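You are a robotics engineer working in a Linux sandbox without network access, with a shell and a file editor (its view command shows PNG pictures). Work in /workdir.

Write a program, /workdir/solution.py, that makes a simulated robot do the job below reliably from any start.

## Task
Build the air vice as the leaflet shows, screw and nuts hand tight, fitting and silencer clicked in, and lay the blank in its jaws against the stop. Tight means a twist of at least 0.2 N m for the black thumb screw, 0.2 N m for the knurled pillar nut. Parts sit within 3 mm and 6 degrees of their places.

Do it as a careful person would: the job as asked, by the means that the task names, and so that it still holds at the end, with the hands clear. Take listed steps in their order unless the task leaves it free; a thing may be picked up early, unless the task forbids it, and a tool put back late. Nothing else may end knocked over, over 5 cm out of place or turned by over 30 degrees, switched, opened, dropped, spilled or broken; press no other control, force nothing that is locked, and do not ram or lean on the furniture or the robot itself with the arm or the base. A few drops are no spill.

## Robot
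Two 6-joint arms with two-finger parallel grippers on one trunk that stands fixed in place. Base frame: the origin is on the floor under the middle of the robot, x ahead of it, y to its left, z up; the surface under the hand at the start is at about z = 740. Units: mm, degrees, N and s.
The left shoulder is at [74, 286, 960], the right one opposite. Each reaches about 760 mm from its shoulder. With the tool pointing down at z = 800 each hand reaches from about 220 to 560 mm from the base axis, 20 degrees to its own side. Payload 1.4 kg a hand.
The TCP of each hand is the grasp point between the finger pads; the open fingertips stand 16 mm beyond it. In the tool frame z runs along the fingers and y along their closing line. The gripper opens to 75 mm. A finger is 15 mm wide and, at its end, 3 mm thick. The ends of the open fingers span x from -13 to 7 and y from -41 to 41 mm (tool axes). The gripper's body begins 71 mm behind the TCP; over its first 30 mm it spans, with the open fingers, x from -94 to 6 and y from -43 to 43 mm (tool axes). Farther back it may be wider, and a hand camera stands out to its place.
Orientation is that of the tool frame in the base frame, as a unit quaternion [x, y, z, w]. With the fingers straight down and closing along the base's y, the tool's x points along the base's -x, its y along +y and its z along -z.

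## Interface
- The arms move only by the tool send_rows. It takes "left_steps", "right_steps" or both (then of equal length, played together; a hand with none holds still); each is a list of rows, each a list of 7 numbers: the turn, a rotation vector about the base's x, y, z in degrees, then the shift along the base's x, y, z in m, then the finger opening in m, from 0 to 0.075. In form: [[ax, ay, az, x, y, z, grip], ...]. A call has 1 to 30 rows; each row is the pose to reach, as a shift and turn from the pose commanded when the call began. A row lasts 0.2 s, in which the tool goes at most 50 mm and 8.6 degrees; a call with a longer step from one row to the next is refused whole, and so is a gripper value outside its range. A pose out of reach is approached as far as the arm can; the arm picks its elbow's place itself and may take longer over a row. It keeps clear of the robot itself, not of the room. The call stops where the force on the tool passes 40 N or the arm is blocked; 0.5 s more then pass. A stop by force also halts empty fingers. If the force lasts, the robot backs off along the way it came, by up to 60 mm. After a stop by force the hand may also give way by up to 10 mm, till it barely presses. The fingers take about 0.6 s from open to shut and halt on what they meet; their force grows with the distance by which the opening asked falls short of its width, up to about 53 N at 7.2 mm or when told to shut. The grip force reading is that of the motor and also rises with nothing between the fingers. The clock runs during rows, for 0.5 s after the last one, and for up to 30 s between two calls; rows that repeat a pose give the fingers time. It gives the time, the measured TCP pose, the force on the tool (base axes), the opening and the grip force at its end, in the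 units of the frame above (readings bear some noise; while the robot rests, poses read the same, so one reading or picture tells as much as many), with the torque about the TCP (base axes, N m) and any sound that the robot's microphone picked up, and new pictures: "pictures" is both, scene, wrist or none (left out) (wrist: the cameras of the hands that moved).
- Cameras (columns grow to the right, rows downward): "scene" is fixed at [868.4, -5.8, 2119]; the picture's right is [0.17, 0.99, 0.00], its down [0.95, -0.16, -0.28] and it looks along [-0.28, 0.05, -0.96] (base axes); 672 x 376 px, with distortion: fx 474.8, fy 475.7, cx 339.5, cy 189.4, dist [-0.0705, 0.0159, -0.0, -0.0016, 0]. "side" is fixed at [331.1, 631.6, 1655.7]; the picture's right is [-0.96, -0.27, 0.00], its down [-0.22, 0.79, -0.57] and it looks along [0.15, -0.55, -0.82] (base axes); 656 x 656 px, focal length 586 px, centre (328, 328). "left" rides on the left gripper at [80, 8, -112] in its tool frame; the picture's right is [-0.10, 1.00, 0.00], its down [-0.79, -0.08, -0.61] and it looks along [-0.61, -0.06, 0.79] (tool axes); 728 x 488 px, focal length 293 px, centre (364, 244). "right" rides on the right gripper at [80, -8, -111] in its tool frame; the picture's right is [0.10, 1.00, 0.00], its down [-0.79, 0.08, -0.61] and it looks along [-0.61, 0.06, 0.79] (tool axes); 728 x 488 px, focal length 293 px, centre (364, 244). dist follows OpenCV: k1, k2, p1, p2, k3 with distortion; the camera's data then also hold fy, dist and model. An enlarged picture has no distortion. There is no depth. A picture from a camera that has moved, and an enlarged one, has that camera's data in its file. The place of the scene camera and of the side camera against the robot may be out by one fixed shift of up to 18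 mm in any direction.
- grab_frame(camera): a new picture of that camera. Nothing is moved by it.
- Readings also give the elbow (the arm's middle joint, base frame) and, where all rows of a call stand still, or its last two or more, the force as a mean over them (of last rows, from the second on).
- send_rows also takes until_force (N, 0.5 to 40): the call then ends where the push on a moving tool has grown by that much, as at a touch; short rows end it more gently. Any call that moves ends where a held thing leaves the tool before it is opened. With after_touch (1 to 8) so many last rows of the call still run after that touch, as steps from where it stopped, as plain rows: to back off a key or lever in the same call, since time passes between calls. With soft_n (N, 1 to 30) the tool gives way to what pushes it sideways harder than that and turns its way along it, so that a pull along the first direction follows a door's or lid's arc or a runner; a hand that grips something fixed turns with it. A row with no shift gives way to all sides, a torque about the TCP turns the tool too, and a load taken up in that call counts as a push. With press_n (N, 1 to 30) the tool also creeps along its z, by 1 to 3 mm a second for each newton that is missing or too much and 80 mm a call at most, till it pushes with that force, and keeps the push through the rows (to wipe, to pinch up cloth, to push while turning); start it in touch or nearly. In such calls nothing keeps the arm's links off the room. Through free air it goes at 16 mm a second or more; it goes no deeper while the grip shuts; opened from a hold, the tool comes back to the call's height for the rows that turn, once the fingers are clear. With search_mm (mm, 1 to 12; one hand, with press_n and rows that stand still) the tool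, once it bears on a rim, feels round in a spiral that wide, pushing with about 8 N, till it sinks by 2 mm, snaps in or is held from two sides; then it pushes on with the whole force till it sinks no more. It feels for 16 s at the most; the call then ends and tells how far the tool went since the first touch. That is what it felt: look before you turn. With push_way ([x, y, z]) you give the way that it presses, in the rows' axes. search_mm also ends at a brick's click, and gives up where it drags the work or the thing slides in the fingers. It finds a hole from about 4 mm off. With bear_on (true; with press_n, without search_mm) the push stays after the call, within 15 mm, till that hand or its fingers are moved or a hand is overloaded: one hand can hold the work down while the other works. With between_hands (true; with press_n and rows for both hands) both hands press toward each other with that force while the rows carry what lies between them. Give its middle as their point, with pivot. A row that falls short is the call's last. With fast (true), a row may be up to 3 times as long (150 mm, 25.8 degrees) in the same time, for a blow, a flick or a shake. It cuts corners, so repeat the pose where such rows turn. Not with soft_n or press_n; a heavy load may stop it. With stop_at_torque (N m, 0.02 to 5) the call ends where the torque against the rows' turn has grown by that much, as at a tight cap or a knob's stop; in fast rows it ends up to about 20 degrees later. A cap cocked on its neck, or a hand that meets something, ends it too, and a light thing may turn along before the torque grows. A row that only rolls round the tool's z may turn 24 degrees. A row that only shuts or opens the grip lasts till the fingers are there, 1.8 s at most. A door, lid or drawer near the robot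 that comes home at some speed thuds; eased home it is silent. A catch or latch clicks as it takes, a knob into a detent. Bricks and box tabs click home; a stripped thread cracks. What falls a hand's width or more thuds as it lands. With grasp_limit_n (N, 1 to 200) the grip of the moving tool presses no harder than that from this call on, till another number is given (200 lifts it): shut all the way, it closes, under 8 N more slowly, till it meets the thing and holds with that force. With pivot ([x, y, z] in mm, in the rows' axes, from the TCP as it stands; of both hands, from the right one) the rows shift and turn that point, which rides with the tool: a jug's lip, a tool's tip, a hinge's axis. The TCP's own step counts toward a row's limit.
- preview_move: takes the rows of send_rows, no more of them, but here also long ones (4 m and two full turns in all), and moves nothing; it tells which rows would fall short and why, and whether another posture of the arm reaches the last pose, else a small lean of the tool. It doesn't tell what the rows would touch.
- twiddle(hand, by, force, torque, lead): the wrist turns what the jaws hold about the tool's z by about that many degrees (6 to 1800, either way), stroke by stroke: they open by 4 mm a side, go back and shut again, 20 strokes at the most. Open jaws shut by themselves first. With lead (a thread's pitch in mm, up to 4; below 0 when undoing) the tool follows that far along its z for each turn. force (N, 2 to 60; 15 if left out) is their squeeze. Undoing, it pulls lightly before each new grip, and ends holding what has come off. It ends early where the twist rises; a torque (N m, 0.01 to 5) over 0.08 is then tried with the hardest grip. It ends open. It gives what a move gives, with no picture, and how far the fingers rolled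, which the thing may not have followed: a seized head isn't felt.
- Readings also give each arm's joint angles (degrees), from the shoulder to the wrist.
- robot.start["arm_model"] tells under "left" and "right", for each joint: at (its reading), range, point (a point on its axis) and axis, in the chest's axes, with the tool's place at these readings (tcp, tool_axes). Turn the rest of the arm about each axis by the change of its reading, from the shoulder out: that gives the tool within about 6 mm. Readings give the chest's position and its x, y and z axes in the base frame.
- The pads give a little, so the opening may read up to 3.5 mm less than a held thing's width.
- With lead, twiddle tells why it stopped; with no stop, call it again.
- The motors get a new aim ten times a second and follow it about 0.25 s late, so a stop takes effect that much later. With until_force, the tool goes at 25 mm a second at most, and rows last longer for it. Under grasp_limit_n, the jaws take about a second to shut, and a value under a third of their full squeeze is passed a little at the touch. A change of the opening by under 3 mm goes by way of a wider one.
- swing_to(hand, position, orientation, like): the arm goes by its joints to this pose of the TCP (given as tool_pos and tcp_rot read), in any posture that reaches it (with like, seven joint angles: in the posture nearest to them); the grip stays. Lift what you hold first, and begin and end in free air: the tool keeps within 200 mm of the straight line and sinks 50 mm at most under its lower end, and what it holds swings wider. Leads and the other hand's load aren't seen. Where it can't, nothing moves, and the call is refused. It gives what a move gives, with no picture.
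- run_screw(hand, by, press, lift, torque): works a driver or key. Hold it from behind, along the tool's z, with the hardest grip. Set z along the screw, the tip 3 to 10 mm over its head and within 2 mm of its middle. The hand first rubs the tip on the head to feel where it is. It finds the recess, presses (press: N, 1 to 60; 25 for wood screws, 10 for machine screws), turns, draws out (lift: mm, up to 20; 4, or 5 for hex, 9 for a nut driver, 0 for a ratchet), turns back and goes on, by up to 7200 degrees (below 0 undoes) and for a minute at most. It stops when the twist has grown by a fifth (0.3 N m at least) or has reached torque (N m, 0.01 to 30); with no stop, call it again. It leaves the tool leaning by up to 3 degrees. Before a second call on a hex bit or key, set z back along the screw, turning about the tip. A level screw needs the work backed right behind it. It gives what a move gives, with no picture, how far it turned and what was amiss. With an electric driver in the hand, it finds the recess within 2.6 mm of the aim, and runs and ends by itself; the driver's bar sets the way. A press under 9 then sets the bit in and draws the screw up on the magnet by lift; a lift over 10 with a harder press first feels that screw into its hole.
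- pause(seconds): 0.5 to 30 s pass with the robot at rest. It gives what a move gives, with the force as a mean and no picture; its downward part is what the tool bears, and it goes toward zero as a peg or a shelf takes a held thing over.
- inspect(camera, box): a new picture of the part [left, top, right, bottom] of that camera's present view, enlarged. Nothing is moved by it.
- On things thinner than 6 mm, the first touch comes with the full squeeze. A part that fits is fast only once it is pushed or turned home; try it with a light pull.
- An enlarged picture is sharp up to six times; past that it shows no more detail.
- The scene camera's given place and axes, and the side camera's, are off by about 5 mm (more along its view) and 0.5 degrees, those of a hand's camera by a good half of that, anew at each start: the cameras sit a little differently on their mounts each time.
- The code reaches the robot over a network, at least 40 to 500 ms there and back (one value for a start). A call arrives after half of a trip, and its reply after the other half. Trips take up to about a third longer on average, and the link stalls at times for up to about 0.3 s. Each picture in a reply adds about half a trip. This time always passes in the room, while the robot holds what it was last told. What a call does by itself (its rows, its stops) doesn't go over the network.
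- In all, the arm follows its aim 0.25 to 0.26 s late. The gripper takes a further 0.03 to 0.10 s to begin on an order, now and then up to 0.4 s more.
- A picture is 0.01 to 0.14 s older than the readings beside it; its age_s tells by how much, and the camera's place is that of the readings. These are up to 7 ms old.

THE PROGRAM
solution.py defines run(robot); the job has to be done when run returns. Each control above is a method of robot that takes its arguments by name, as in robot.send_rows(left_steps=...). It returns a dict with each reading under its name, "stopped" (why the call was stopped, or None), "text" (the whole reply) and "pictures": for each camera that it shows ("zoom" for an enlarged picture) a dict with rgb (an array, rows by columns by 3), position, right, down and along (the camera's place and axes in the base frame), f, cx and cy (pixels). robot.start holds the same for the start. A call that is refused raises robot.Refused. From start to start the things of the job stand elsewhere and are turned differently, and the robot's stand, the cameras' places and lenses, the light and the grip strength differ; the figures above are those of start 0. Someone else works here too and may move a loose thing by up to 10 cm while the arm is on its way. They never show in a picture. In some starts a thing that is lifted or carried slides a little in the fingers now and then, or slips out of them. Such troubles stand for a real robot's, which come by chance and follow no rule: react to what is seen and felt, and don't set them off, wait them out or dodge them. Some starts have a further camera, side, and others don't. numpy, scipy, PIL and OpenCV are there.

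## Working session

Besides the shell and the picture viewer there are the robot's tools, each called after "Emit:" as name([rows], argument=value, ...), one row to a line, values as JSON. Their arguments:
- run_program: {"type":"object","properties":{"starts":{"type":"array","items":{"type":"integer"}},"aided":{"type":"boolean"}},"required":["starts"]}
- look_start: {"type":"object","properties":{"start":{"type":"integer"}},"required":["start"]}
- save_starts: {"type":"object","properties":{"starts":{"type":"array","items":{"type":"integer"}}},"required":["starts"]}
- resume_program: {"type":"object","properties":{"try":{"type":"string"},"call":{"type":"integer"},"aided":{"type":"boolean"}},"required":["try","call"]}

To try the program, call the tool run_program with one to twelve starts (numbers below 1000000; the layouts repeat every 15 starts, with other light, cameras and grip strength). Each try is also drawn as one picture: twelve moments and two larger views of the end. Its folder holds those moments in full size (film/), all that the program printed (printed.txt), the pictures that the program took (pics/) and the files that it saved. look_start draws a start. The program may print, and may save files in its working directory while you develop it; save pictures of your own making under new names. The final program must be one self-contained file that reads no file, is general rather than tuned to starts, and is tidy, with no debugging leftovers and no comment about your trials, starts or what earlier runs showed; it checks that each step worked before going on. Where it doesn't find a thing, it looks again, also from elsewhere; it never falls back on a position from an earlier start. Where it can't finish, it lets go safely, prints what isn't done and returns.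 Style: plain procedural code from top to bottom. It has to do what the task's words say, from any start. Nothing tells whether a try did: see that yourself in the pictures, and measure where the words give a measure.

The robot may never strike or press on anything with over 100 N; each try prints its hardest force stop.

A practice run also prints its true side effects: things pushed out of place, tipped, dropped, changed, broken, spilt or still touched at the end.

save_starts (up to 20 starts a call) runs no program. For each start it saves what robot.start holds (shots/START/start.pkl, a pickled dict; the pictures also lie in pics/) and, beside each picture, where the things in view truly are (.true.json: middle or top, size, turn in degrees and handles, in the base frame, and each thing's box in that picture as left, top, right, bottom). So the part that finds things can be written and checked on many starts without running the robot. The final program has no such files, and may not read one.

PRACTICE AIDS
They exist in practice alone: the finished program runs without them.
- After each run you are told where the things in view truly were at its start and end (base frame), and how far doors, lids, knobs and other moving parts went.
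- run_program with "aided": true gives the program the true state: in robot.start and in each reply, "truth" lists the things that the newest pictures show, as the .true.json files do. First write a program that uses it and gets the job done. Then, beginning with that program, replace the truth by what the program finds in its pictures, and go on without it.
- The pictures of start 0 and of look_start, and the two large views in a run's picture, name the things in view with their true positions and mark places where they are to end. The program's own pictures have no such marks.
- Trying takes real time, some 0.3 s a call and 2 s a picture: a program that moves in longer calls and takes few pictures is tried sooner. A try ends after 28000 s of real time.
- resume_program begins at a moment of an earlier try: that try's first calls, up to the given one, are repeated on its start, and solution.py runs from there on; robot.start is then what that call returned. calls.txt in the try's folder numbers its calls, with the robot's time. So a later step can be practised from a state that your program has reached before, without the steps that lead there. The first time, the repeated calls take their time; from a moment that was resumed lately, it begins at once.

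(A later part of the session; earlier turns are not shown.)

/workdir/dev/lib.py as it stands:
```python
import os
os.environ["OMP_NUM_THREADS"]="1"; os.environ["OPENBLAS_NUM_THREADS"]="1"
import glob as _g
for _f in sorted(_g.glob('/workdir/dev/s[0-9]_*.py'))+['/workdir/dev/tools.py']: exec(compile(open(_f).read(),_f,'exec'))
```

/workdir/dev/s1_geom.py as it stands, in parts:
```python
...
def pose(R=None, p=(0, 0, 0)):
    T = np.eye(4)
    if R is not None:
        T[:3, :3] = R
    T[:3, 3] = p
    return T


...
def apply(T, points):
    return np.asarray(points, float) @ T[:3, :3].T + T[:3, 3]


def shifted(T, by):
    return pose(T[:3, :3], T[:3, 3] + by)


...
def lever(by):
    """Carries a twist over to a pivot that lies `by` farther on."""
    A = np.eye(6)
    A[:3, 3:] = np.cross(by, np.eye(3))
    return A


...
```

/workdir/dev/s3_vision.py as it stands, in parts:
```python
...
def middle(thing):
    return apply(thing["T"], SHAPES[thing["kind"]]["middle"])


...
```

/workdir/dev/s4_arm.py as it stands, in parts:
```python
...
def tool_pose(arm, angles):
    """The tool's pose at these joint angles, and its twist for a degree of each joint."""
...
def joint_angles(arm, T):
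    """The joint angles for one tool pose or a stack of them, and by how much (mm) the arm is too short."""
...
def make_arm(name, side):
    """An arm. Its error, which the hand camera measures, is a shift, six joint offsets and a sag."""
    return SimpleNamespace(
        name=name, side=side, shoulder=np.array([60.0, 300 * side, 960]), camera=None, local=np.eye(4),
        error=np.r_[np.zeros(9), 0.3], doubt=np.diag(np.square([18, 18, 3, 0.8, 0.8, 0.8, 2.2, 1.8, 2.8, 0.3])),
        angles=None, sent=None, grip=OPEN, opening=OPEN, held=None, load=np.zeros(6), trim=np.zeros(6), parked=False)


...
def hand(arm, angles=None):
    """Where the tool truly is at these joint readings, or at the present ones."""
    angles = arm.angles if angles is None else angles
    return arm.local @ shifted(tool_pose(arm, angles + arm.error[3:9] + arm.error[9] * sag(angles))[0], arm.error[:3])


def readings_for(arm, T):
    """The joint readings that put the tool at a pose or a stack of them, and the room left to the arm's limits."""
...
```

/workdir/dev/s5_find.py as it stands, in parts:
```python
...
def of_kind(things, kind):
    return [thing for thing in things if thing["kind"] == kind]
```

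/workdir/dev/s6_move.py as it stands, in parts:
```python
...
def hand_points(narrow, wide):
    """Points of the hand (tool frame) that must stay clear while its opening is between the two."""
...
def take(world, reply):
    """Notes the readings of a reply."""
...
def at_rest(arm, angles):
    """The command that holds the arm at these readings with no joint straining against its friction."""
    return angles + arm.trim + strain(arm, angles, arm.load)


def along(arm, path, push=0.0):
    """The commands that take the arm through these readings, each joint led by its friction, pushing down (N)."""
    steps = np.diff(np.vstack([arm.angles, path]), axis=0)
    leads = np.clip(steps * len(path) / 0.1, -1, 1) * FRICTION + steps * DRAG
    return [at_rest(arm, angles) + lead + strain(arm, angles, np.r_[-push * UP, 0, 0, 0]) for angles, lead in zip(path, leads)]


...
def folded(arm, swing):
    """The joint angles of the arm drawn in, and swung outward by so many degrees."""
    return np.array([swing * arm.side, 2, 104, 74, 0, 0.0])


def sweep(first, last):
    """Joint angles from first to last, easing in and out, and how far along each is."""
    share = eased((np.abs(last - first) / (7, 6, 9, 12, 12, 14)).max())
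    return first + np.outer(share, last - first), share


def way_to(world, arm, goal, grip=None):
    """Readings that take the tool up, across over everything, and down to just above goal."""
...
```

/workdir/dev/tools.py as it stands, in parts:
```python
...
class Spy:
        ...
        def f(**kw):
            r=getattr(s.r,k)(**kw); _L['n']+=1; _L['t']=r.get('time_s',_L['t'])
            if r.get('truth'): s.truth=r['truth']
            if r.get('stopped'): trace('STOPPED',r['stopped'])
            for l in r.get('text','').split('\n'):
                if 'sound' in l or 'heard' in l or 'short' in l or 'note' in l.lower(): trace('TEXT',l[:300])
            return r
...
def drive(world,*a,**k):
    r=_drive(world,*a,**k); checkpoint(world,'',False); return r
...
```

View /workdir/v/m.png

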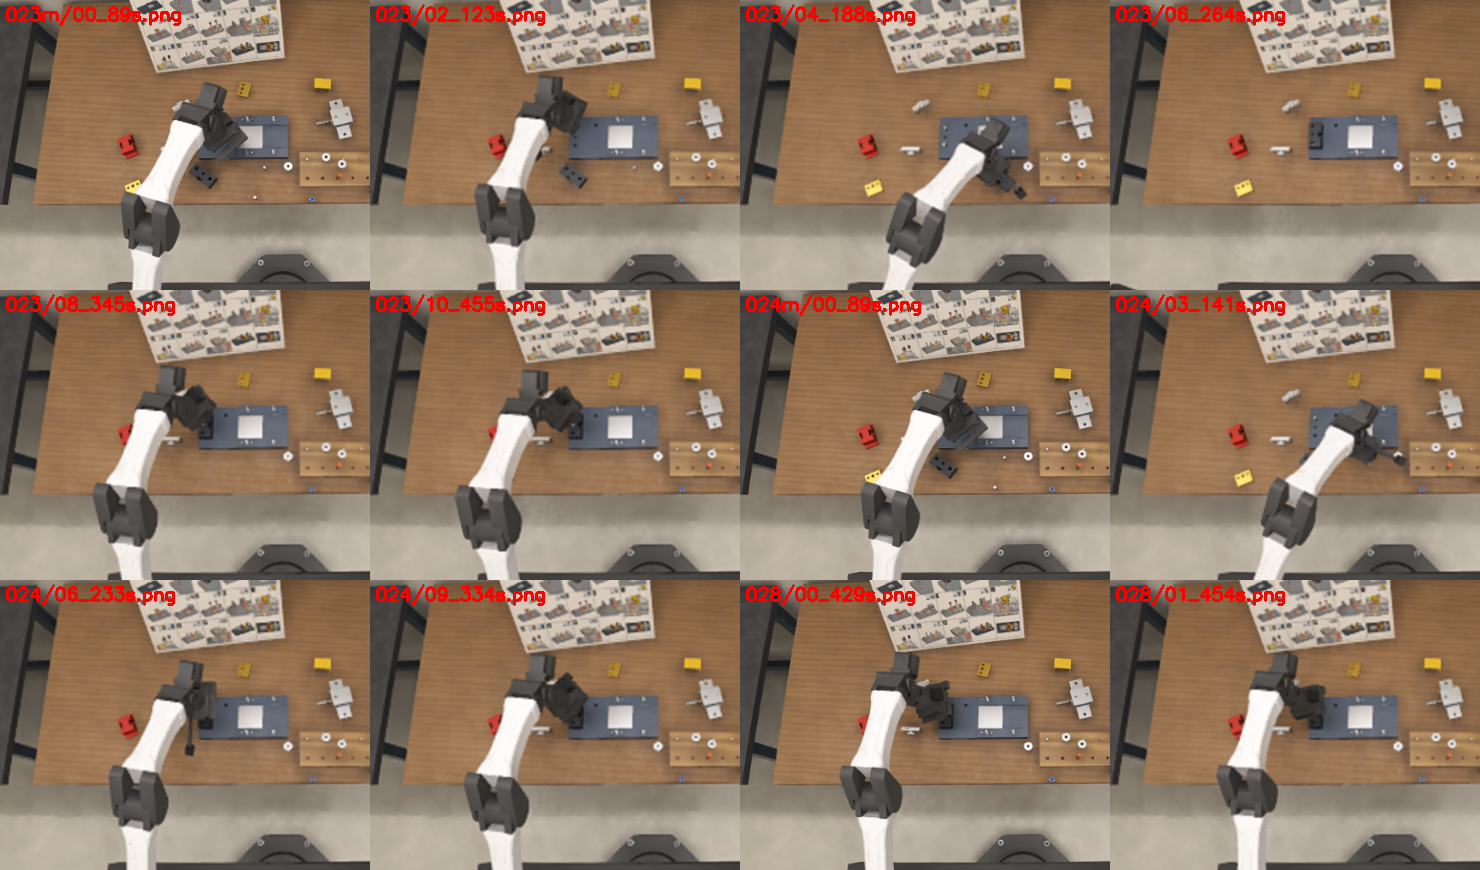

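```bash
cd /workdir; grep turned runs/028_start12/log.txt | sed 's/  */ /g' | cut -c1-110; sed -n '1,3p;20,26p' runs/028_start12/calls.txt | cut -c1-200; cat > /tmp/t.py <<'E'
import sys; sys.path.insert(0,'/workdir/dev')
from lib import *
w,_=pickle.load(open('/workdir/runs/028_start12/ck/197.pkl','rb')); w2,_=pickle.load(open('/workdir/runs/028_start12/ck/198.pkl','rb'))
a=w.arms[0]; g=hand(w2.arms[0]); print(hand(a)[:3,3],g[:3,3])
soft=min(of_kind(w.things,'soft'),key=lambda t:t['T'][0,3]); print(middle(soft))
for q in way_to(w,a,shifted(g,UP*30),75):
    P=apply(hand(a,q),hand_points(75,75)); d=np.linalg.norm(P-middle(soft),axis=1); print(hand(a,q)[:3,3].round(),d.min().round(),P[d.argmin()].round())
E
python3 /tmp/t.py
```

```text
[181 448s 12r] turned 7.00 25.70 [-1.7 -2.8 -1.4] 0.07 [-12.4 -1.4 -0.2]
[182 454s 17r] turned 6.49 25.70 [-1.9 -3.3 -1.2] 0.05 [-12.1 -1.8 0.1]
[183 459s 23r] turned 5.99 25.70 [-1.7 -2.8 -0.8] 0.09 [-12.3 -1.5 0.6]
[184 465s 29r] turned 5.49 25.70 [-1.5 -2.7 -2. ] 0.09 [-11.1 -1.2 0.5]
[185 470s 34r] turned 4.98 25.70 [-1.4 -2.9 -1.5] 0.03 [-11.4 -1.9 0.2]
[186 476s 40r] turned 4.48 25.70 [-1.4 -2.4 -0.2] 0.04 [-8.6 -1.3 -1.5]
[187 481s 46r] turned 3.98 26.10 [-1.6 -0.3 -0.4] 0.40 [-11.1 -1.3 0.4]
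[317 782s 294r] turned 7.19 25.10 [-1.3 2.1 -5.6] 0.11 [-8.2 0.6 -0.1]
[318 786s 298r] turned 6.88 24.80 [-0.9 1.3 -4.6] 0.12 [-11.1 0.1 0.1]
[319 791s 303r] turned 6.56 24.80 [-0.7 0.7 -4.7] 0.07 [-12.3 -0.1 0. ]
[320 795s 309r] turned 6.25 24.80 [-0.5 0.5 -5.2] 0.13 [-13.1 0.4 0.2]
[321 799s 313r] turned 5.94 24.80 [-1.4 1.7 -3.5] 0.10 [-9.8 0.1 0.1]
[322 804s 318r] turned 5.62 25.10 [-0.7 0.6 -2.5] 0.08 [-10.6 0.4 0.8]
[323 808s 323r] turned 5.31 25.40 [ -1.1 1.8 -10.5] 0.09 [-11.3 -0.1 -0.3]
[324 813s 329r] turned 5.00 25.10 [-0.6 0.7 -2.6] 0.08 [-13.2 1.1 0. ]
[325 817s 335r] turned 4.69 24.80 [-0.9 1. -2.8] 0.09 [-11.2 0.8 0.7]
[326 821s 339r] turned 4.38 24.80 [-0.7 0.7 -4.4] 0.11 [-9.9 0.3 -0.2]
[327 826s 345r] turned 4.06 24.80 [-0.8 0.8 -1.7] 0.09 [-9.3 0. -0.4]
[328 830s 350r] turned 3.75 24.80 [-0.6 1.1 -3.7] 0.10 [-10.5 0.3 -0.2]
[329 834s 356r] turned 3.44 25.10 [-0.5 0.3 -3.8] 0.11 [-10.5 0.2 -0.6]
[330 839s 361r] turned 3.12 25.10 [-0.9 1.3 -1.5] 0.11 [-11.5 1. -0.6]
[331 843s 366r] turned 2.81 25.10 [-0.5 0.6 -0.3] 0.11 [-10.7 0.3 -0.6]
[332 847s 370r] turned 2.50 25.10 [-1. 1.3 -2.5] 0.09 [-10.7 0.1 0.9]
[333 852s 375r] turned 2.19 24.80 [-0.3 0.1 -2.6] 0.09 [-10. 0.6 -0.6]
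[334 856s 380r] turned 1.88 24.80 [-0.2 -0.1 -2.7] 0.10 [-9.5 0.2 -0.8]
[335 860s 385r] turned 1.56 24.80 [-0.9 0.7 -3.4] 0.11 [-11.9 0.8 0.2]
[336 864s 390r] turned 1.25 25.10 [-0.4 0.5 -1.7] 0.09 [-11.1 -1.2 0.2]
[337 869s 396r] turned 0.94 25.10 [-0.7 0.9 -2. ] 0.11 [-10. 0.5 -0.4]
[338 873s 401r] turned 0.62 25.10 [-0.7 0.7 -1.6] 0.11 [-10. 0.8 -0.1]
[339 877s 406r] turned 0.31 25.10 [-0.5 0.1 -0.7] 0.11 [-9.6 0.4 -0.3]
[340 882s 412r] turned 0.00 24.80 [-0.6 1.1 -2. ] 0.16 [-11.5 0.3 -0.3]
[341 886s 417r] turned -0.31 24.80 [-1.1 0.7 -2.4] 0.16 [-10. 0.2 0. ]
[342 890s 422r] turned -0.62 25.10 [-2. 3.4 -1.9] 0.16 [-12. 1.5 0.1]
[343 895s 426r] turned -0.94 25.10 [-0.7 0.9 -2.6] 0.15 [-10.6 0.3 0.4]
[344 899s 430r] turned -1.25 24.40 [ 3.7 -8.8 -1.1] 0.12 [-9.5 -2. 0.7]
[345 903s 435r] turned -1.56 25.40 [-1.7 2.9 -4. ] 0.28 [-12. -0.2 -0.4]
1 1.6 s swing_to
2 3.0 s swing_to
3 3.2 s grab_frame
20 47.9 s send_rows
21 48.0 s inspect
22 50.9 s send_rows
23 51.1 s inspect
24 53.5 s send_rows
25 53.7 s inspect
26 60.7 s send_rows
[581.79 227.02 848.79] [562.4  462.67 818.04]
[548.17 324.28 759.96]
[583. 228. 854.] 117.0 [609. 258. 836.]
[583. 228. 861.] 122.0 [609. 258. 843.]
[585. 251. 859.] 109.0 [609. 284. 841.]
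[587. 311. 856.] 97.0 [575. 274. 838.]
[581. 383. 853.] 84.0 [582. 343. 835.]
[569. 441. 851.] 112.0 [581. 403. 833.]
[562. 463. 850.] 129.0 [579. 426. 833.]
```

```bash
cd /workdir; grep alight runs/028_start12/log.txt | sed 's/  */ /g' | cut -c1-110 | awk 'NR%2==1' ; grep -e "  bear " -e height runs/028_start12/log.txt | sed 's/  */ /g' | sed -n 1,40p
```

```text
[178 439s 5r] alight [ 5. -0.8 4.1] [ 0.1 -0.3 0.2 0.2 -0.1 0. ] J3 69
[198 504s 63r] alight [-4. -0.9 -3.2] [ 0. -0. -0.5 0.2 -0.1 0. ] J3 82
[203 519s 72r] alight [-1.4 0.9 -0.3] [-0. 0.2 -0.1 -0.1 -0.3 0.1] J3 69
[214 545s 100r] alight [-1.3 0.5 -2.5] [-0.1 -0.2 0. -0.2 -0.2 -0.2] J3 134
[219 560s 109r] alight [-0.3 -0.2 4.9] [ 0. 0.1 0.3 -0.3 -0.2 -0.1] J3 61
[231 583s 133r] alight [ 0.6 0.3 -0.1] [ 0.1 -0.1 0.9 -0.8 0. -0. ] J3 46
[249 623s 171r] alight [ 0.6 0.5 -3.4] [-0.1 -0.2 0.3 0. -0.4 -0.1] J3 40
[255 638s 181r] alight [-3.7 2.5 -5. ] [ 0. -0.1 -0.2 -0. -0.2 0. ] J3 105
[260 655s 193r] alight [ 4.8 -2.8 4.1] [ 0.1 0.1 0.1 0.5 -0.1 0.1] J3 83
[265 669s 202r] alight [-0.9 0.8 -3.5] [-0. -0.3 0.4 -0.5 -0.2 0.1] J3 65
[279 698s 224r] alight [4.9 0. 7.3] [ 0. 0.2 0.1 0.5 -0.1 -0.1] J3 69
[284 711s 234r] alight [-5.9 -2.2 -6.9] [-0. 0. -0.1 -0.5 0.4 -0. ] J3 48
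[298 744s 263r] alight [ 1.1 -1.1 0.9] [ 0. -0.2 0.2 0.2 -0.1 -0. ] J3 94
[303 758s 273r] alight [-0.5 -0.8 -0.3] [ 0.1 -0.2 0.5 -0.7 -0.2 -0.1] J3 61
[314 774s 288r] alight [-0.4 -0.2 0.5] [ 0.1 -0.1 0.4 -0.6 -0.1 -0.1] J3 72
[208 525s 80r] bear 1 0.00 [-0.6 0.7 0.5] [-4.1 1.7 0.4]
[208 525s 80r] height 0.46 of 6.10
[224 566s 118r] bear 1 0.00 [-0.8 0. -4.1] [-1.7 -0.4 -1.5]
[224 566s 118r] height 1.47 of 23.04
[225 568s 120r] bear 1 0.00 [-0.6 0.5 0.6] [-2.2 0.5 0.9]
[225 568s 120r] height 0.45 of 23.04
[270 676s 209r] bear 1 0.00 [-1.3 0.2 -4.3] [-1.6 -0.4 -1.9]
[270 676s 209r] height 13.18 of 23.30
[271 677s 211r] bear 1 0.00 [-1.4 -0.1 -0.7] [-3.6 1.5 -0.6]
[271 677s 211r] height -1.29 of 23.30
[289 718s 242r] bear 1 0.00 [-0.1 -1.5 -6. ] [-0.6 -1.1 -4.1]
[289 718s 242r] height 11.00 of 23.40
[290 719s 245r] bear 1 0.00 [-0.1 -1. 0.8] [ 0.8 -0.2 -1.3]
[290 719s 245r] height 0.58 of 23.40
[308 764s 281r] bear 1 0.00 [ 0.3 0.7 -0.8] [-5.3 2.3 0.2]
[308 764s 281r] height -0.21 of 5.80
```

```bash
cd /workdir; grep -e alight -e peck -e gripped runs/028_start12/log.txt | sed 's/  */ /g; s/[0-9]*s [0-9]*r\]//' | cut -c1-90
```

```text
[178  alight [ 5. -0.8 4.1] [ 0.1 -0.3 0.2 0.2 -0.1 0. ] J3 69
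[180  alight [0.4 0.3 1.9] [ 0. -0.1 0.2 0.2 -0.1 -0.2] J3 73
[198  alight [-4. -0.9 -3.2] [ 0. -0. -0.5 0.2 -0.1 0. ] J3 82
[200  alight [3.8 0.7 3.9] [ 0. 0.2 -0.2 0.4 -0.1 0. ] J3 87
[201  gripped 39.60 [-5.48 -1.13 -1.61 0.07 -0.79 0.06]
[203  alight [-1.4 0.9 -0.3] [-0. 0.2 -0.1 -0.1 -0.3 0.1] J3 69
[207  alight [ 0. -0.1 -0. ] [-0. 0.2 -0.1 -0.1 -0.3 0.1] J3 70
[207  peck 0 [-0.04 0.07 4.08] early 0
[214  alight [-1.3 0.5 -2.5] [-0.1 -0.2 0. -0.2 -0.2 -0.2] J3 134
[216  alight [2.1 0.2 0.1] [ 0.1 -0.4 0.2 0. -0. 0. ] J3 135
[217  gripped 47.50 [-1.81 -0.41 1.21 -0.17 -0.29 -0.19]
[219  alight [-0.3 -0.2 4.9] [ 0. 0.1 0.3 -0.3 -0.2 -0.1] J3 61
[223  alight [-0.7 0.3 -1.5] [ 0. 0.1 0.3 -0.3 -0.2 -0.1] J3 61
[223  peck 0 [-0.27 -0.75 19.83] early 0.26
[231  alight [ 0.6 0.3 -0.1] [ 0.1 -0.1 0.9 -0.8 0. -0. ] J3 46
[233  alight [ 0.6 -0.4 1.8] [ 0.1 -0.1 0.9 -0.8 0. -0. ] J3 43
[249  alight [ 0.6 0.5 -3.4] [-0.1 -0.2 0.3 0. -0.4 -0.1] J3 40
[251  alight [ 1.8 -0.6 5.2] [-0. 0.4 -0.2 0.5 -0.2 -0.2] J3 40
[252  gripped 35.30 [-4.54 -1.18 -2.7 0.01 -0.58 0.1 ]
[255  alight [-3.7 2.5 -5. ] [ 0. -0.1 -0.2 -0. -0.2 0. ] J3 105
[257  alight [ 2.7 -2.4 4.5] [ 0. -0.1 -0.2 -0. -0.2 0. ] J3 118
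[257  peck 0 [ 2.89 -2.63 2.71] early 0
[260  alight [ 4.8 -2.8 4.1] [ 0.1 0.1 0.1 0.5 -0.1 0.1] J3 83
[262  alight [-2.4 1.9 0.6] [ 0.1 0.2 0.2 -0.3 0.2 0.2] J3 85
[263  gripped 47.50 [ 1.43 -1.42 -0.95 0.21 0.59 -0.16]
[265  alight [-0.9 0.8 -3.5] [-0. -0.3 0.4 -0.5 -0.2 0.1] J3 65
[269  alight [-0.9 -0.5 1. ] [-0. -0.3 0.4 -0.5 -0.2 0.1] J3 64
[269  peck 0 [-0.48 0.97 22.25] early 0
[279  alight [4.9 0. 7.3] [ 0. 0.2 0.1 0.5 -0.1 -0.1] J3 69
[281  alight [0.3 0.6 0.9] [-0. 0.2 0.3 0.4 -0.1 0.1] J3 73
[282  gripped 61.10 [-0.88 0.24 -0.48 -0.03 -0.02 -0.2 ]
[284  alight [-5.9 -2.2 -6.9] [-0. 0. -0.1 -0.5 0.4 -0. ] J3 48
[288  alight [ 0.1 -1.8 0.6] [-0. 0. -0.1 -0.5 0.4 -0. ] J3 50
[288  peck 0 [ 1.76 0.17 22. ] early 0
[298  alight [ 1.1 -1.1 0.9] [ 0. -0.2 0.2 0.2 -0.1 -0. ] J3 94
[300  alight [-1.9 1.9 -0.2] [ 0. 0.1 -0.1 -0.1 -0. -0.1] J3 95
[301  gripped 24.40 [ 2.21 -0.14 -1.54 -0.06 0.45 0.07]
[303  alight [-0.5 -0.8 -0.3] [ 0.1 -0.2 0.5 -0.7 -0.2 -0.1] J3 61
[307  alight [-1.1 0.8 1.3] [ 0.1 -0.2 0.5 -0.7 -0.2 -0.1] J3 61
[307  peck 0 [-1.1 0.78 5.1 ] early 0
[314  alight [-0.4 -0.2 0.5] [ 0.1 -0.1 0.4 -0.6 -0.1 -0.1] J3 72
[316  alight [1.9 0. 3.3] [ 0.1 0.3 -0.2 0.4 0. -0.2] J3 74
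```

```bash
cd /workdir; cat > /tmp/t.py <<'E'
import sys,re; sys.path.insert(0,'/workdir/dev')
from lib import *
for run in ('024_start12','028_start12'):
  ns=sorted(int(f.split('/')[-1][:-4]) for f in glob.glob(f'/workdir/runs/{run}/ck/[0-9]*.pkl')); prev=None
  for n in ns:
    w,_=pickle.load(open(f'/workdir/runs/{run}/ck/{n}.pkl','rb'))
    if prev:
        for a,b in zip(prev[1].arms,w.arms):
            if np.abs(a.trim-b.trim).max()>0:
                print(prev[0],a.name[0],a.angles.round().astype(int),'need',(a.trim+(b.trim-a.trim)/.85).round(1),a.load[2],'end cmd-q',(joint_angles(a,a.sent)[0]-a.angles).round(1)[1:4])
    prev=n,w
E
python3 /tmp/t.py | sed 's/  */ /g'
```

```text
100 r [ -7 52 58 70 0 -59] need [ 0. 0.1 -0.5 0.4 0. -0.1] 0.0 end cmd-q [ 0.1 -0.5 0.4]
102 r [ -7 53 65 61 1 -65] need [-0. -0. 0.3 0.2 0.1 0. ] 0.0 end cmd-q [-0. 0.3 0.2]
105 r [ 32 53 61 67 1 -48] need [ 0. -0.2 -0.2 -0.1 0.2 0.1] 0.5 end cmd-q [-0.3 -0.3 -0. ]
114 l [-45 53 57 43 0 -9] need [ 0.1 0.3 -0.3 0.1 0.1 0.1] 0.0 end cmd-q [ 0.3 -0.3 0.1]
116 l [-45 57 59 37 1 -9] need [ 0.1 0.3 -0.7 0.4 0. 0.1] 0.0 end cmd-q [ 0.3 -0.7 0.4]
119 l [-6 50 58 51 19 37] need [ 0.1 -0.3 0.6 -0.6 0.1 0.1] 0.5 end cmd-q [-0.5 0.5 -0.8]
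137 l [-14 61 43 68 -27 -83] need [ 0.1 -0.2 -1.1 0.5 -0.1 0.2] 0.0 end cmd-q [-0.2 -1.1 0.5]
138 l [-14 61 47 63 -27 -83] need [ 0.1 0.1 -1.2 0.6 0. -0.2] 0.0 end cmd-q [ 0.1 -1.2 0.6]
178 l [-8 46 68 36 5 0] need [ 0.1 -0.4 0.5 0.1 -0.1 0.1] 0.0 end cmd-q [-0.4 0.5 0.1]
180 l [-8 47 73 31 4 1] need [ 0. -0.1 0.1 0.2 -0.2 -0.2] 0.0 end cmd-q [-0.1 0.1 0.2]
198 l [19 43 84 20 1 -7] need [ 0. -0. -0.6 0.2 -0.1 0. ] 0.0 end cmd-q [-0. -0.6 0.2]
200 l [19 49 87 10 0 -6] need [ 0.1 0.2 -0.1 0.4 -0.2 0. ] 0.0 end cmd-q [ 0.2 -0.1 0.4]
203 l [-22 53 69 26 -9 -24] need [-0. 0.2 -0.1 -0.1 -0.3 0.1] 1.5 end cmd-q [-0.4 -0.4 -0.9]
214 l [ 21 21 135 -18 1 -6] need [-0.1 -0.3 0. -0.2 -0.2 -0.3] 0.0 end cmd-q [-0.3 0. -0.2]
216 l [ 21 29 135 -27 0 -6] need [ 0.1 -0.4 0.3 0.1 0. 0.1] 0.0 end cmd-q [-0.4 0.3 0.1]
219 l [-23 57 62 20 -12 -22] need [ 0. 0.2 0.3 -0.4 -0.2 -0.1] 1.0 end cmd-q [-0.3 -0. -1.1]
231 l [-11 76 45 6 5 -77] need [ 0.1 -0.2 1. -0.9 0.1 0. ] 0.0 end cmd-q [-0.2 1. -0.9]
249 l [-17 71 41 25 -6 -14] need [-0.1 -0.2 0.1 0.2 -0.5 -0.1] 0.0 end cmd-q [-0.2 0.1 0.2]
251 l [-17 74 41 20 -6 -14] need [-0. 0.5 -0.2 0.5 -0.2 -0.2] 0.0 end cmd-q [ 0.5 -0.2 0.5]
255 l [-43 40 106 12 -33 -61] need [ 0.1 -0.2 -0.2 -0.1 -0.2 0.1] 1.0 end cmd-q [-0.5 -0.4 -0.5]
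260 l [-31 44 83 38 19 53] need [ 0.1 0.2 0.2 0.6 -0.1 0.1] 0.0 end cmd-q [0.2 0.2 0.6]
262 l [-31 49 85 33 19 53] need [ 0.2 0.2 0.2 -0.4 0.3 0.2] 0.0 end cmd-q [ 0.2 0.2 -0.4]
265 l [-24 52 65 42 -5 -27] need [-0.1 -0.3 0.5 -0.5 -0.3 0. ] 1.0 end cmd-q [-0.7 0.3 -0.8]
279 r [10 52 70 18 -1 -3] need [ 0. 0.2 0.2 0.6 -0.1 -0.1] 0.0 end cmd-q [0.2 0.2 0.6]
281 r [10 57 73 10 -1 -3] need [-0.1 0.2 0.3 0.3 -0.2 0.1] 0.0 end cmd-q [0.2 0.3 0.3]
284 r [35 62 49 36 21 28] need [-0. 0. -0.2 -0.7 0.5 -0. ] 3.0 end cmd-q [-1.2 -0.9 -2.4]
298 l [-38 39 95 2 3 -2] need [ 0. -0.2 0.2 0.4 -0.1 -0. ] 0.0 end cmd-q [-0.2 0.2 0.4]
300 l [-38 45 96 -3 4 -3] need [ 0. 0.1 -0.1 -0.2 -0. -0.1] 0.0 end cmd-q [ 0.1 -0.1 -0.2]
303 l [-17 55 61 24 17 14] need [ 0.1 -0.2 0.6 -0.8 -0.2 -0.1] 0.4 end cmd-q [-0.4 0.5 -1. ]
314 l [-20 49 73 9 2 -4] need [ 0.1 -0.1 0.4 -0.6 -0. -0.2] 0.0 end cmd-q [-0.1 0.4 -0.6]
316 l [-20 52 75 4 1 -5] need [ 0.1 0.4 -0.3 0.6 0.1 -0.2] 0.0 end cmd-q [ 0.4 -0.3 0.6]
```

```bash
cd /workdir
cat > solution.py <<'E'
import sys
sys.path.insert(0,'/workdir/dev')
from lib import *
def run_in(arm, aim, tip, height, k=1.0):
    J = lever(tip) @ tool_pose(arm, aim)[1]
    tries = np.array(list(itertools.product([-0.7*k], [0], np.arange(-4, 6.1, 0.25), [0], [0], [-1.5*k])))
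    tries[:, [1,3,4]] = np.linalg.solve(J[:3, [1,3,4]], (UP*height - tries @ J[:3].T).T).T
    merit = np.minimum(np.abs(tries[:,1:4])/(1.2,1.5*k,1.5*k),1).min(1)*15 - np.degrees(np.linalg.norm(tries@J[3:].T,axis=1))
    return tries[merit.argmax()]
def run(robot):
    world = SimpleNamespace(robot=robot, arms=[make_arm("left", 1), make_arm("right", -1)], clicks=0)
    take(world, robot.start)
    for arm in world.arms:
        arm.sent = pose(rz(80 * arm.side) @ DOWN, (90, 520 * arm.side, 980))
        r=take(world, robot.swing_to(hand=arm.name, position=arm.sent[:3, 3].tolist(), orientation=Rotation.from_matrix(arm.sent[:3, :3]).as_quat().tolist()))
    arm=world.arms[0]; D=[]; rg=np.random.default_rng(int(abs(robot.start['left_tool_pos'][0])*10))
    from lib import _drive as drive
    drive(world, arm, sweep(arm.angles, folded(arm, -10))[0][::2])
    for i in range(16):
        while 1:
            b=rg.uniform(-30,-5); rr=rg.uniform(380,560)
            goal=pose(rz(b+rg.uniform(-50,50))@ry(-rg.uniform(10,45))@DOWN,arm.shoulder+rz(b)[:,0]*rr-UP*rg.uniform(60,80))
            q,room=readings_for(arm,goal)
            if room>15 and q[2]>50: break
        drive(world,arm,along(arm,sweep(arm.angles,readings_for(arm,shifted(goal,UP*12))[0])[0]))
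        for v in rg.permutation(5):
            g=shifted(goal,rg.uniform(-6,6,3)); aim=readings_for(arm,g)[0]
            n,k,p=[(7,1,2),(4,1,2),(12,1,2),(7,1.8,2),(4,1,1)][v]
            d=run_in(arm,aim,g[:3,:3]@PAD,10,k); top=aim+d
            path=[arm.angles+(top-arm.angles)*s for s in (.3,.7,1,1)]
            shares=np.r_[np.linspace(1,0,n+1)[1:]**p,0]
            ramp=[at_rest(arm,aim+(s+st*DRAG)*d)-np.sign(d)*FRICTION for s,st in zip(shares,np.diff(np.r_[1,shares]))]
            drive(world,arm,along(arm,path)+ramp+[at_rest(arm,aim)])
            D.append((i,v,aim,d,arm.angles.copy(),(hand(arm)-g)[:3,3]))
    pickle.dump(D,open('D.pkl','wb'))
    print(r['text'])
E
```

```text
(no output)
```

Emit:
run_program(starts=[2,9,12,13])

```text
start 2: the program ran to its end; ended at 286 s after 99 calls; force stops 0; side effects: none; picture: runs/029_start2/film.png
truly, at the start (base frame, mm): short dowel pin middle [583.0, -138.0, 755.0], turned 79.0 degrees; short dowel pin middle [401.0, -551.0, 755.0], turned 47.0 degrees; fixed jaw middle [260.0, -12.0, 756.0], turned 8.0 degrees; sliding jaw middle [256.0, 146.0, 756.0], turned 86.0 degrees; keeper strip middle [300.0, 241.0, 745.0], turned 149.0 degrees; stepped soft jaw middle [342.0, 168.0, 760.0], turned -51.0 degrees; keeper strip middle [489.0, 72.0, 745.0], turned -6.0 degrees; stepped soft jaw middle [403.0, 270.0, 760.0], turned 177.0 degrees; air cylinder middle [435.0, -310.0, 761.0], turned -85.0 degrees; rod guard middle [547.0, -370.0, 758.0], turned -25.0 degrees; orange tipped stop pin middle [257.0, -383.0, 777.0], turned -90.0 degrees; trial blank middle [566.0, -456.0, 750.0], turned -83.0 degrees; black thumb screw middle [290.0, -616.0, 773.0], turned 104.0 degrees;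 knurled pillar nut middle [299.0, -297.0, 774.0], turned 4.0 degrees; knurled pillar nut middle [313.0, -347.0, 774.0], turned -90.0 degrees; knurled pillar nut middle [300.0, -424.0, 774.0], turned 101.0 degrees
truly, at the end (base frame, mm): short dowel pin middle [583.0, -138.0, 755.0], turned 79.0 degrees; short dowel pin middle [401.0, -551.0, 755.0], turned 47.0 degrees; fixed jaw middle [260.0, -12.0, 756.0], turned 8.0 degrees; sliding jaw middle [256.0, 146.0, 756.0], turned 86.0 degrees; keeper strip middle [300.0, 241.0, 745.0], turned 149.0 degrees; stepped soft jaw middle [342.0, 168.0, 760.0], turned -51.0 degrees; keeper strip middle [489.0, 72.0, 745.0], turned -6.0 degrees; stepped soft jaw middle [403.0, 270.0, 760.0], turned 177.0 degrees; air cylinder middle [435.0, -310.0, 761.0], turned -85.0 degrees; rod guard middle [547.0, -370.0, 758.0], turned -25.0 degrees; orange tipped stop pin middle [257.0, -383.0, 777.0], turned -90.0 degrees; trial blank middle [566.0, -456.0, 750.0], turned -83.0 degrees; black thumb screw middle [290.0, -616.0, 773.0], turned 104.0 degrees; knurled pillar nut middle [299.0, -297.0, 774.0], turned 4.0 degrees; knurled pillar nut middle [313.0, -347.0, 774.0], turned -90.0 degrees; knurled pillar nut middle [300.0, -424.0, 774.0], turned 101.0 degrees
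time_s: 3.9
left_tool_pos: [89.8, 523.1, 978.8]
left_tcp_rot: [-0.645, 0.764, 0.002, -0.005]
left_force: [1.4, 5.8, 2.1]
left_moment: [0.0, 0.06, 0.04]
left_opening: 75.0
left_finger_force: 0.0
left_joint angles: [-81.8, -0.4, 0.0, 105.4, 75.3, 90.5, -1.4]
left_elbow: [63.0, 318.1, 1223.9]
right_tool_pos: [90.0, -520.3, 982.1]
right_tcp_rot: [0.637, 0.771, 0.003, -0.003]
right_force: [0.4, -3.0, 2.3]
right_moment: [0.07, 0.0, 0.08]
right_opening: 75.0
right_finger_force: 0.0
right_joint angles: [-81.7, -0.8, 0.0, 105.0, 76.3, 90.0, -2.6]
right_elbow: [61.9, -316.2, 1223.9]
chest position: [0.0, -0.0, 960.0]
chest axes: [[1.0, -0.0001, 0.0], [0.0001, 1.0, 0.0], [0.0, 0.0, 1.0]]

start 9: the program ran to its end; ended at 315 s after 99 calls; force stops 0; side effects: none; picture: runs/029_start9/film.png
truly, at the start (base frame, mm): short dowel pin middle [528.0, -300.0, 755.0], turned -70.0 degrees; short dowel pin middle [419.0, 36.0, 755.0], turned 34.0 degrees; fixed jaw middle [488.0, 364.0, 756.0], turned -36.0 degrees; sliding jaw middle [422.0, 466.0, 756.0], turned 138.0 degrees; keeper strip middle [680.0, 285.0, 745.0], turned 46.0 degrees; stepped soft jaw middle [575.0, 486.0, 760.0], turned -52.0 degrees; keeper strip middle [697.0, 418.0, 745.0], turned 123.0 degrees; stepped soft jaw middle [505.0, 553.0, 760.0], turned -162.0 degrees; air cylinder middle [656.0, -102.0, 761.0], turned -159.0 degrees; rod guard middle [439.0, -393.0, 758.0], turned 116.0 degrees; orange tipped stop pin middle [425.0, -142.0, 777.0], turned -90.0 degrees; trial blank middle [608.0, -238.0, 750.0], turned 39.0 degrees; black thumb screw middle [421.0, -307.0, 773.0], turned -23.0 degrees; knurled pillar nut middle [481.0, -52.0, 774.0], turned -90.0 degrees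; knurled pillar nut middle [481.0, -106.0, 774.0], turned -90.0 degrees; knurled pillar nut middle [481.0, -160.0, 774.0], turned -90.0 degrees
truly, at the end (base frame, mm): short dowel pin middle [528.0, -300.0, 755.0], turned -70.0 degrees; short dowel pin middle [419.0, 36.0, 755.0], turned 34.0 degrees; fixed jaw middle [488.0, 364.0, 756.0], turned -36.0 degrees; sliding jaw middle [422.0, 466.0, 756.0], turned 138.0 degrees; keeper strip middle [680.0, 285.0, 745.0], turned 46.0 degrees; stepped soft jaw middle [575.0, 486.0, 760.0], turned -52.0 degrees; keeper strip middle [697.0, 418.0, 745.0], turned 123.0 degrees; stepped soft jaw middle [505.0, 553.0, 760.0], turned -162.0 degrees; air cylinder middle [656.0, -102.0, 761.0], turned -159.0 degrees; rod guard middle [439.0, -393.0, 758.0], turned 116.0 degrees; orange tipped stop pin middle [425.0, -142.0, 777.0], turned -90.0 degrees; trial blank middle [608.0, -238.0, 750.0], turned 39.0 degrees; black thumb screw middle [421.0, -307.0, 773.0], turned -23.0 degrees; knurled pillar nut middle [481.0, -52.0, 774.0], turned -90.0 degrees; knurled pillar nut middle [481.0, -106.0, 774.0], turned -90.0 degrees; knurled pillar nut middle [481.0, -160.0, 774.0], turned -90.0 degrees
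time_s: 3.8
left_tool_pos: [88.9, 525.1, 978.3]
left_tcp_rot: [-0.637, 0.77, 0.007, -0.001]
left_force: [0.8, 3.5, 1.3]
left_moment: [0.03, 0.08, -0.05]
left_opening: 75.0
left_finger_force: 0.1
left_joint angles: [-81.7, -0.7, 0.0, 105.5, 74.7, 90.7, -2.4]
left_elbow: [62.0, 317.0, 1224.0]
right_tool_pos: [91.5, -524.7, 978.4]
right_tcp_rot: [0.647, 0.762, -0.001, 0.0]
right_force: [1.3, -6.0, 1.7]
right_moment: [-0.04, 0.01, -0.04]
right_opening: 75.0
right_finger_force: 0.1
right_joint angles: [-81.7, -0.3, 0.0, 105.2, 75.0, 90.1, -1.0]
right_elbow: [62.9, -318.1, 1224.0]
chest position: [0.0, 0.0, 960.0]
chest axes: [[1.0, -0.0001, 0.0], [0.0001, 1.0, 0.0], [0.0, 0.0, 1.0]]

start 12: the program ran to its end; ended at 297 s after 99 calls; force stops 0; side effects: none; picture: runs/029_start12/film.png
truly, at the start (base frame, mm): short dowel pin middle [400.0, 61.0, 755.0], turned 158.0 degrees; short dowel pin middle [488.0, 35.0, 755.0], turned -15.0 degrees; fixed jaw middle [467.0, 218.0, 756.0], turned 143.0 degrees; sliding jaw middle [564.0, 458.0, 756.0], turned -68.0 degrees; keeper strip middle [432.0, 430.0, 745.0], turned -67.0 degrees; stepped soft jaw middle [541.0, 317.0, 760.0], turned -1.0 degrees; keeper strip middle [746.0, 103.0, 745.0], turned -14.0 degrees; stepped soft jaw middle [688.0, 296.0, 760.0], turned -150.0 degrees; air cylinder middle [638.0, -175.0, 761.0], turned -77.0 degrees; rod guard middle [753.0, -144.0, 758.0], turned 176.0 degrees; orange tipped stop pin middle [457.0, -183.0, 777.0], turned -90.0 degrees; trial blank middle [620.0, -344.0, 750.0], turned -146.0 degrees; black thumb screw middle [508.0, -393.0, 773.0], turned 143.0 degrees; knurled pillar nut middle [490.0, -36.0, 758.0], turned 152.0 degrees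; knurled pillar nut middle [513.0, -147.0, 774.0], turned -90.0 degrees; knurled pillar nut middle [492.0, -193.0, 774.0], turned -171.0 degrees
truly, at the end (base frame, mm): short dowel pin middle [400.0, 61.0, 755.0], turned 158.0 degrees; short dowel pin middle [488.0, 35.0, 755.0], turned -15.0 degrees; fixed jaw middle [467.0, 218.0, 756.0], turned 143.0 degrees; sliding jaw middle [564.0, 458.0, 756.0], turned -68.0 degrees; keeper strip middle [432.0, 430.0, 745.0], turned -67.0 degrees; stepped soft jaw middle [541.0, 317.0, 760.0], turned -1.0 degrees; keeper strip middle [746.0, 103.0, 745.0], turned -14.0 degrees; stepped soft jaw middle [688.0, 296.0, 760.0], turned -150.0 degrees; air cylinder middle [638.0, -175.0, 761.0], turned -77.0 degrees; rod guard middle [753.0, -144.0, 758.0], turned 176.0 degrees; orange tipped stop pin middle [457.0, -183.0, 777.0], turned -90.0 degrees; trial blank middle [620.0, -344.0, 750.0], turned -146.0 degrees; black thumb screw middle [508.0, -393.0, 773.0], turned 143.0 degrees; knurled pillar nut middle [490.0, -36.0, 758.0], turned 152.0 degrees; knurled pillar nut middle [513.0, -147.0, 774.0], turned -90.0 degrees; knurled pillar nut middle [492.0, -193.0, 774.0], turned -171.0 degrees
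time_s: 2.8
left_tool_pos: [88.9, 525.1, 978.8]
left_tcp_rot: [-0.639, 0.769, 0.004, -0.001]
left_force: [1.3, 5.8, 2.2]
left_moment: [0.03, 0.04, -0.02]
left_opening: 74.9
left_finger_force: 0.0
left_joint angles: [-81.9, -0.4, 0.0, 105.2, 75.0, 90.4, -2.4]
left_elbow: [62.8, 318.0, 1224.0]
right_tool_pos: [87.6, -523.5, 980.2]
right_tcp_rot: [0.626, 0.78, -0.002, -0.002]
right_force: [0.2, -4.5, 1.7]
right_moment: [-0.02, 0.01, 0.04]
right_opening: 74.9
right_finger_force: 0.1
right_joint angles: [-81.9, -0.7, 0.0, 105.2, 75.5, 90.3, -4.4]
right_elbow: [61.9, -316.8, 1223.9]
chest position: [-0.1, 0.0, 959.9]
chest axes: [[1.0, -0.0001, 0.0], [0.0001, 1.0, 0.0], [0.0, 0.0, 1.0]]

start 13: the program ran to its end; ended at 323 s after 99 calls; force stops 0; side effects: none; picture: runs/029_start13/film.png
truly, at the start (base frame, mm): short dowel pin middle [375.0, 158.0, 755.0], turned -24.0 degrees; short dowel pin middle [374.0, 34.0, 755.0], turned -61.0 degrees; fixed jaw middle [408.0, 303.0, 756.0], turned -108.0 degrees; sliding jaw middle [528.0, 454.0, 756.0], turned 4.0 degrees; keeper strip middle [658.0, 470.0, 745.0], turned -170.0 degrees; stepped soft jaw middle [578.0, 321.0, 760.0], turned 112.0 degrees; keeper strip middle [659.0, 294.0, 745.0], turned 141.0 degrees; stepped soft jaw middle [580.0, 571.0, 760.0], turned -10.0 degrees; air cylinder middle [598.0, -91.0, 761.0], turned 124.0 degrees; rod guard middle [751.0, 41.0, 758.0], turned 44.0 degrees; orange tipped stop pin middle [407.0, -133.0, 777.0], turned -90.0 degrees; trial blank middle [751.0, -179.0, 750.0], turned 121.0 degrees; black thumb screw middle [489.0, -316.0, 773.0], turned -58.0 degrees; knurled pillar nut middle [467.0, -56.0, 774.0], turned -95.0 degrees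; knurled pillar nut middle [463.0, -97.0, 774.0], turned -90.0 degrees; knurled pillar nut middle [463.0, -151.0, 774.0], turned -90.0 degrees
truly, at the end (base frame, mm): short dowel pin middle [375.0, 158.0, 755.0], turned -24.0 degrees; short dowel pin middle [374.0, 34.0, 755.0], turned -61.0 degrees; fixed jaw middle [408.0, 303.0, 756.0], turned -108.0 degrees; sliding jaw middle [528.0, 454.0, 756.0], turned 4.0 degrees; keeper strip middle [658.0, 470.0, 745.0], turned -170.0 degrees; stepped soft jaw middle [578.0, 321.0, 760.0], turned 112.0 degrees; keeper strip middle [659.0, 294.0, 745.0], turned 141.0 degrees; stepped soft jaw middle [580.0, 571.0, 760.0], turned -10.0 degrees; air cylinder middle [598.0, -91.0, 761.0], turned 124.0 degrees; rod guard middle [751.0, 41.0, 758.0], turned 44.0 degrees; orange tipped stop pin middle [407.0, -133.0, 777.0], turned -90.0 degrees; trial blank middle [751.0, -179.0, 750.0], turned 121.0 degrees; black thumb screw middle [489.0, -316.0, 773.0], turned -58.0 degrees; knurled pillar nut middle [467.0, -56.0, 774.0], turned -95.0 degrees; knurled pillar nut middle [463.0, -97.0, 774.0], turned -90.0 degrees; knurled pillar nut middle [463.0, -151.0, 774.0], turned -90.0 degrees
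time_s: 3.9
left_tool_pos: [89.5, 524.4, 978.6]
left_tcp_rot: [-0.639, 0.769, 0.003, -0.001]
left_force: [0.2, 2.9, 1.4]
left_moment: [0.05, 0.02, -0.1]
left_opening: 75.1
left_finger_force: 0.0
left_joint angles: [-81.9, -0.5, 0.0, 105.4, 75.0, 90.3, -2.4]
left_elbow: [63.1, 317.0, 1224.2]
right_tool_pos: [89.4, -520.9, 980.0]
right_tcp_rot: [0.647, 0.762, -0.001, -0.009]
right_force: [2.0, -5.2, 3.1]
right_moment: [0.05, 0.08, -0.08]
right_opening: 75.1
right_finger_force: 0.0
right_joint angles: [-81.6, -0.5, 0.0, 105.3, 76.0, 90.8, -0.9]
right_elbow: [62.9, -317.9, 1223.8]
chest position: [-0.1, 0.0, 959.8]
chest axes: [[1.0, -0.0001, 0.0], [0.0001, 1.0, 0.0], [0.0, 0.0, 1.0]]
```

```bash
cd /workdir; cat > /tmp/t.py <<'E'
import sys,re; sys.path.insert(0,'/workdir/dev')
from lib import *
A=[]
for s in (2,9,12,13):
    D=pickle.load(open(f'/workdir/runs/029_start{s}/D.pkl','rb'))
    I,V,aim,d,q,e=[np.array(c) for c in zip(*D)]; A.append((I+100*s,V,aim,d,q,e))
    print(s,'short (deg, + = not far enough)',((q-aim)*np.sign(d))[V==0].mean(0),'sd',((q-aim)*np.sign(d))[V==0].std(0),'signs',np.sign(d).mean(0))
I,V,aim,d,q,e=[np.concatenate(c) for c in zip(*A)]
for v in range(5): print(v,'mean',e[V==v].mean(0),'sd',e[V==v].std(0),'short',((q-aim)*np.sign(d))[V==v].mean(0),'sd',((q-aim)*np.sign(d))[V==v].std(0))
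for v,w in ((0,1),(0,2),(0,3),(2,3)):
    print(v,w,'diff sd/1.41',(e[V==v]-e[V==w]).std(0)/1.41,((q-aim)[V==v]-(q-aim)[V==w]).std(0)/1.41)
for i in np.flatnonzero(V==0)[:16]: print(aim[i].round(),d[i].round(1),(q-aim)[i].round(1),e[i].round(1))
E
python3 /tmp/t.py | sed 's/  */ /g'
```

```text
2 short (deg, + = not far enough) [ 0.06 -0.17 -0.12 -0.44 -0.07 0.1 ] sd [0.06 0.23 0.28 0.2 0.1 0.11] signs [-1. -0.97 0.97 -0.97 -1. -1. ]
9 short (deg, + = not far enough) [ 0.16 -0.25 0.21 0.01 0.14 0.17] sd [0.07 0.24 0.23 0.23 0.14 0.11] signs [-1. -1. 1. -1. -1. -1.]
12 short (deg, + = not far enough) [ 0.05 -0.13 -0.09 -0.28 -0.05 -0.08] sd [0.06 0.19 0.28 0.22 0.12 0.07] signs [-1. -0.95 0.95 -0.95 -1. -1. ]
13 short (deg, + = not far enough) [ 0.01 -0.14 -0.22 -0.32 0.09 0.06] sd [0.07 0.14 0.16 0.19 0.14 0.09] signs [-1. -1. 0.88 -0.88 -1. -1. ]
0 mean [-1.22 -0.15 -1.35] sd [0.72 0.6 1.62] short [ 0.07 -0.17 -0.06 -0.26 0.03 0.06] sd [0.09 0.21 0.29 0.27 0.15 0.13]
1 mean [-1.33 -0.18 -1.49] sd [0.65 0.58 1.41] short [ 0.07 -0.19 -0.06 -0.29 -0.01 -0.03] sd [0.09 0.2 0.31 0.25 0.15 0.13]
2 mean [-1.14 -0.1 -1.4 ] sd [0.6 0.65 1.33] short [ 0.06 -0.19 -0.07 -0.28 0.02 0.03] sd [0.09 0.21 0.25 0.22 0.16 0.13]
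3 mean [-1.26 -0.15 -1.7 ] sd [0.54 0.53 1.72] short [ 0.07 -0.18 -0.1 -0.31 0.01 0.03] sd [0.07 0.23 0.25 0.22 0.13 0.12]
4 mean [-1.47 -0.23 -1.79] sd [0.64 0.74 1.25] short [ 0.06 -0.21 -0.04 -0.3 -0.05 0. ] sd [0.1 0.21 0.26 0.19 0.13 0.12]
0 1 diff sd/1.41 [0.57 0.46 0.7 ] [0.07 0.15 0.25 0.2 0.11 0.11]
0 2 diff sd/1.41 [0.54 0.45 0.67] [0.07 0.15 0.26 0.21 0.12 0.1 ]
0 3 diff sd/1.41 [0.52 0.43 1.1 ] [0.07 0.11 0.23 0.21 0.12 0.12]
2 3 diff sd/1.41 [0.57 0.44 1.08] [0.07 0.15 0.26 0.22 0.13 0.11]
[-29. 12. 112. 31. -20. -37.] [-0.7 -2.8 2. -1.7 -1.8 -1.5] [0.1 0.4 0. 0.5 0.2 0.1] [-2.3 1.2 -3. ]
[-15. 28. 94. 26. -27. -37.] [-0.7 -1.9 1.8 -1.7 -2.3 -1.5] [-0. 0.1 0.1 0.3 0. -0.1] [-1.8 -0. -2.1]
[-27. 30. 84. 51. 13. 43.] [-0.7 -2.5 1.8 -1.6 -2. -1.5] [-0.1 0.2 -0.1 0.5 -0.1 -0.3] [-1.7 0.2 -0.7]
[-28. 28. 93. 26. -15. -23.] [-0.7 -2. 1.8 -1.6 -2.3 -1.5] [-0.1 0.1 0.1 0.4 0.2 -0.2] [-2.3 -0.3 -2. ]
[-26. 21. 100. 35. -16. -33.] [-0.7 -2.5 2. -1.7 -2. -1.5] [-0. 0.5 -0.3 0.6 0.2 -0.2] [-1.6 -0.1 -2.3]
[-18. 47. 61. 45. 6. 12.] [-0.7 -2.3 2.2 -1.7 -2.5 -1.5] [-0.1 0.1 -0.7 0.7 -0. -0. ] [-0. -0.5 1.9]
[-12. 46. 58. 54. -13. -30.] [-0.7 -2.3 2.2 -1.6 -2.4 -1.5] [-0.1 0.1 -0.3 0.6 0.1 -0.1] [-1.3 -0.9 0.6]
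[-33. 41. 72. 34. -30. -39.] [-0.7 -1.7 1.8 -1.6 -2.6 -1.5] [-0. 0. -0. 0.3 0.1 -0.1] [-1.1 -0. -0.4]
[-11. 42. 64. 60. 3. 12.] [-0.7 -2.6 2.2 -1.7 -2.2 -1.5] [-0.1 0.3 -0.5 0.9 -0. -0.2] [-1.9 -0.9 0.1]
[-21. 46. 63. 38. -22. -31.] [-0.7 -1.9 2. -1.6 -2.6 -1.5] [-0.1 -0.1 0.2 0.2 0. -0.3] [-1.7 -0.5 -0.6]
[-24. 25. 89. 54. -8. -35.] [-0.7 -2.9 2. -1.5 -1.9 -1.5] [-0.1 0.2 -0.3 0.6 0. -0.2] [-1.5 -0.2 -0. ]
[-18. 50. 52. 60. -19. -47.] [-0.7 -2.4 2.5 -1.5 -2.3 -1.5] [-0. -0.3 0.5 0.1 0.3 -0. ] [-2.1 -0.3 0.4]
[ -1. 10. 117. 19. 21. 29.] [-0.7 -2.6 1.5 -1.5 -2. -1.5] [-0.2 0.5 -0.2 0.4 0. -0.1] [-1.2 -1.3 -2.5]
[-26. 31. 94. 12. 8. 9.] [-0.7 -2. 1.8 -1.8 -2.5 -1.5] [-0. 0.1 -0.2 0.5 -0.1 -0.1] [-0.7 0.3 -0.8]
[-21. 29. 89. 42. 6. 17.] [-0.7 -2.6 2. -1.7 -2.1 -1.5] [ 0. -0. 0.1 0.2 0.2 0.1] [-1.7 0.4 -0.8]
[-17. 12. 115. 17. -15. -21.] [-0.7 -2.3 1.8 -1.8 -2. -1.5] [-0. 0.6 -0.1 0.3 0.1 0. ] [-1.3 -0. -4.3]
```

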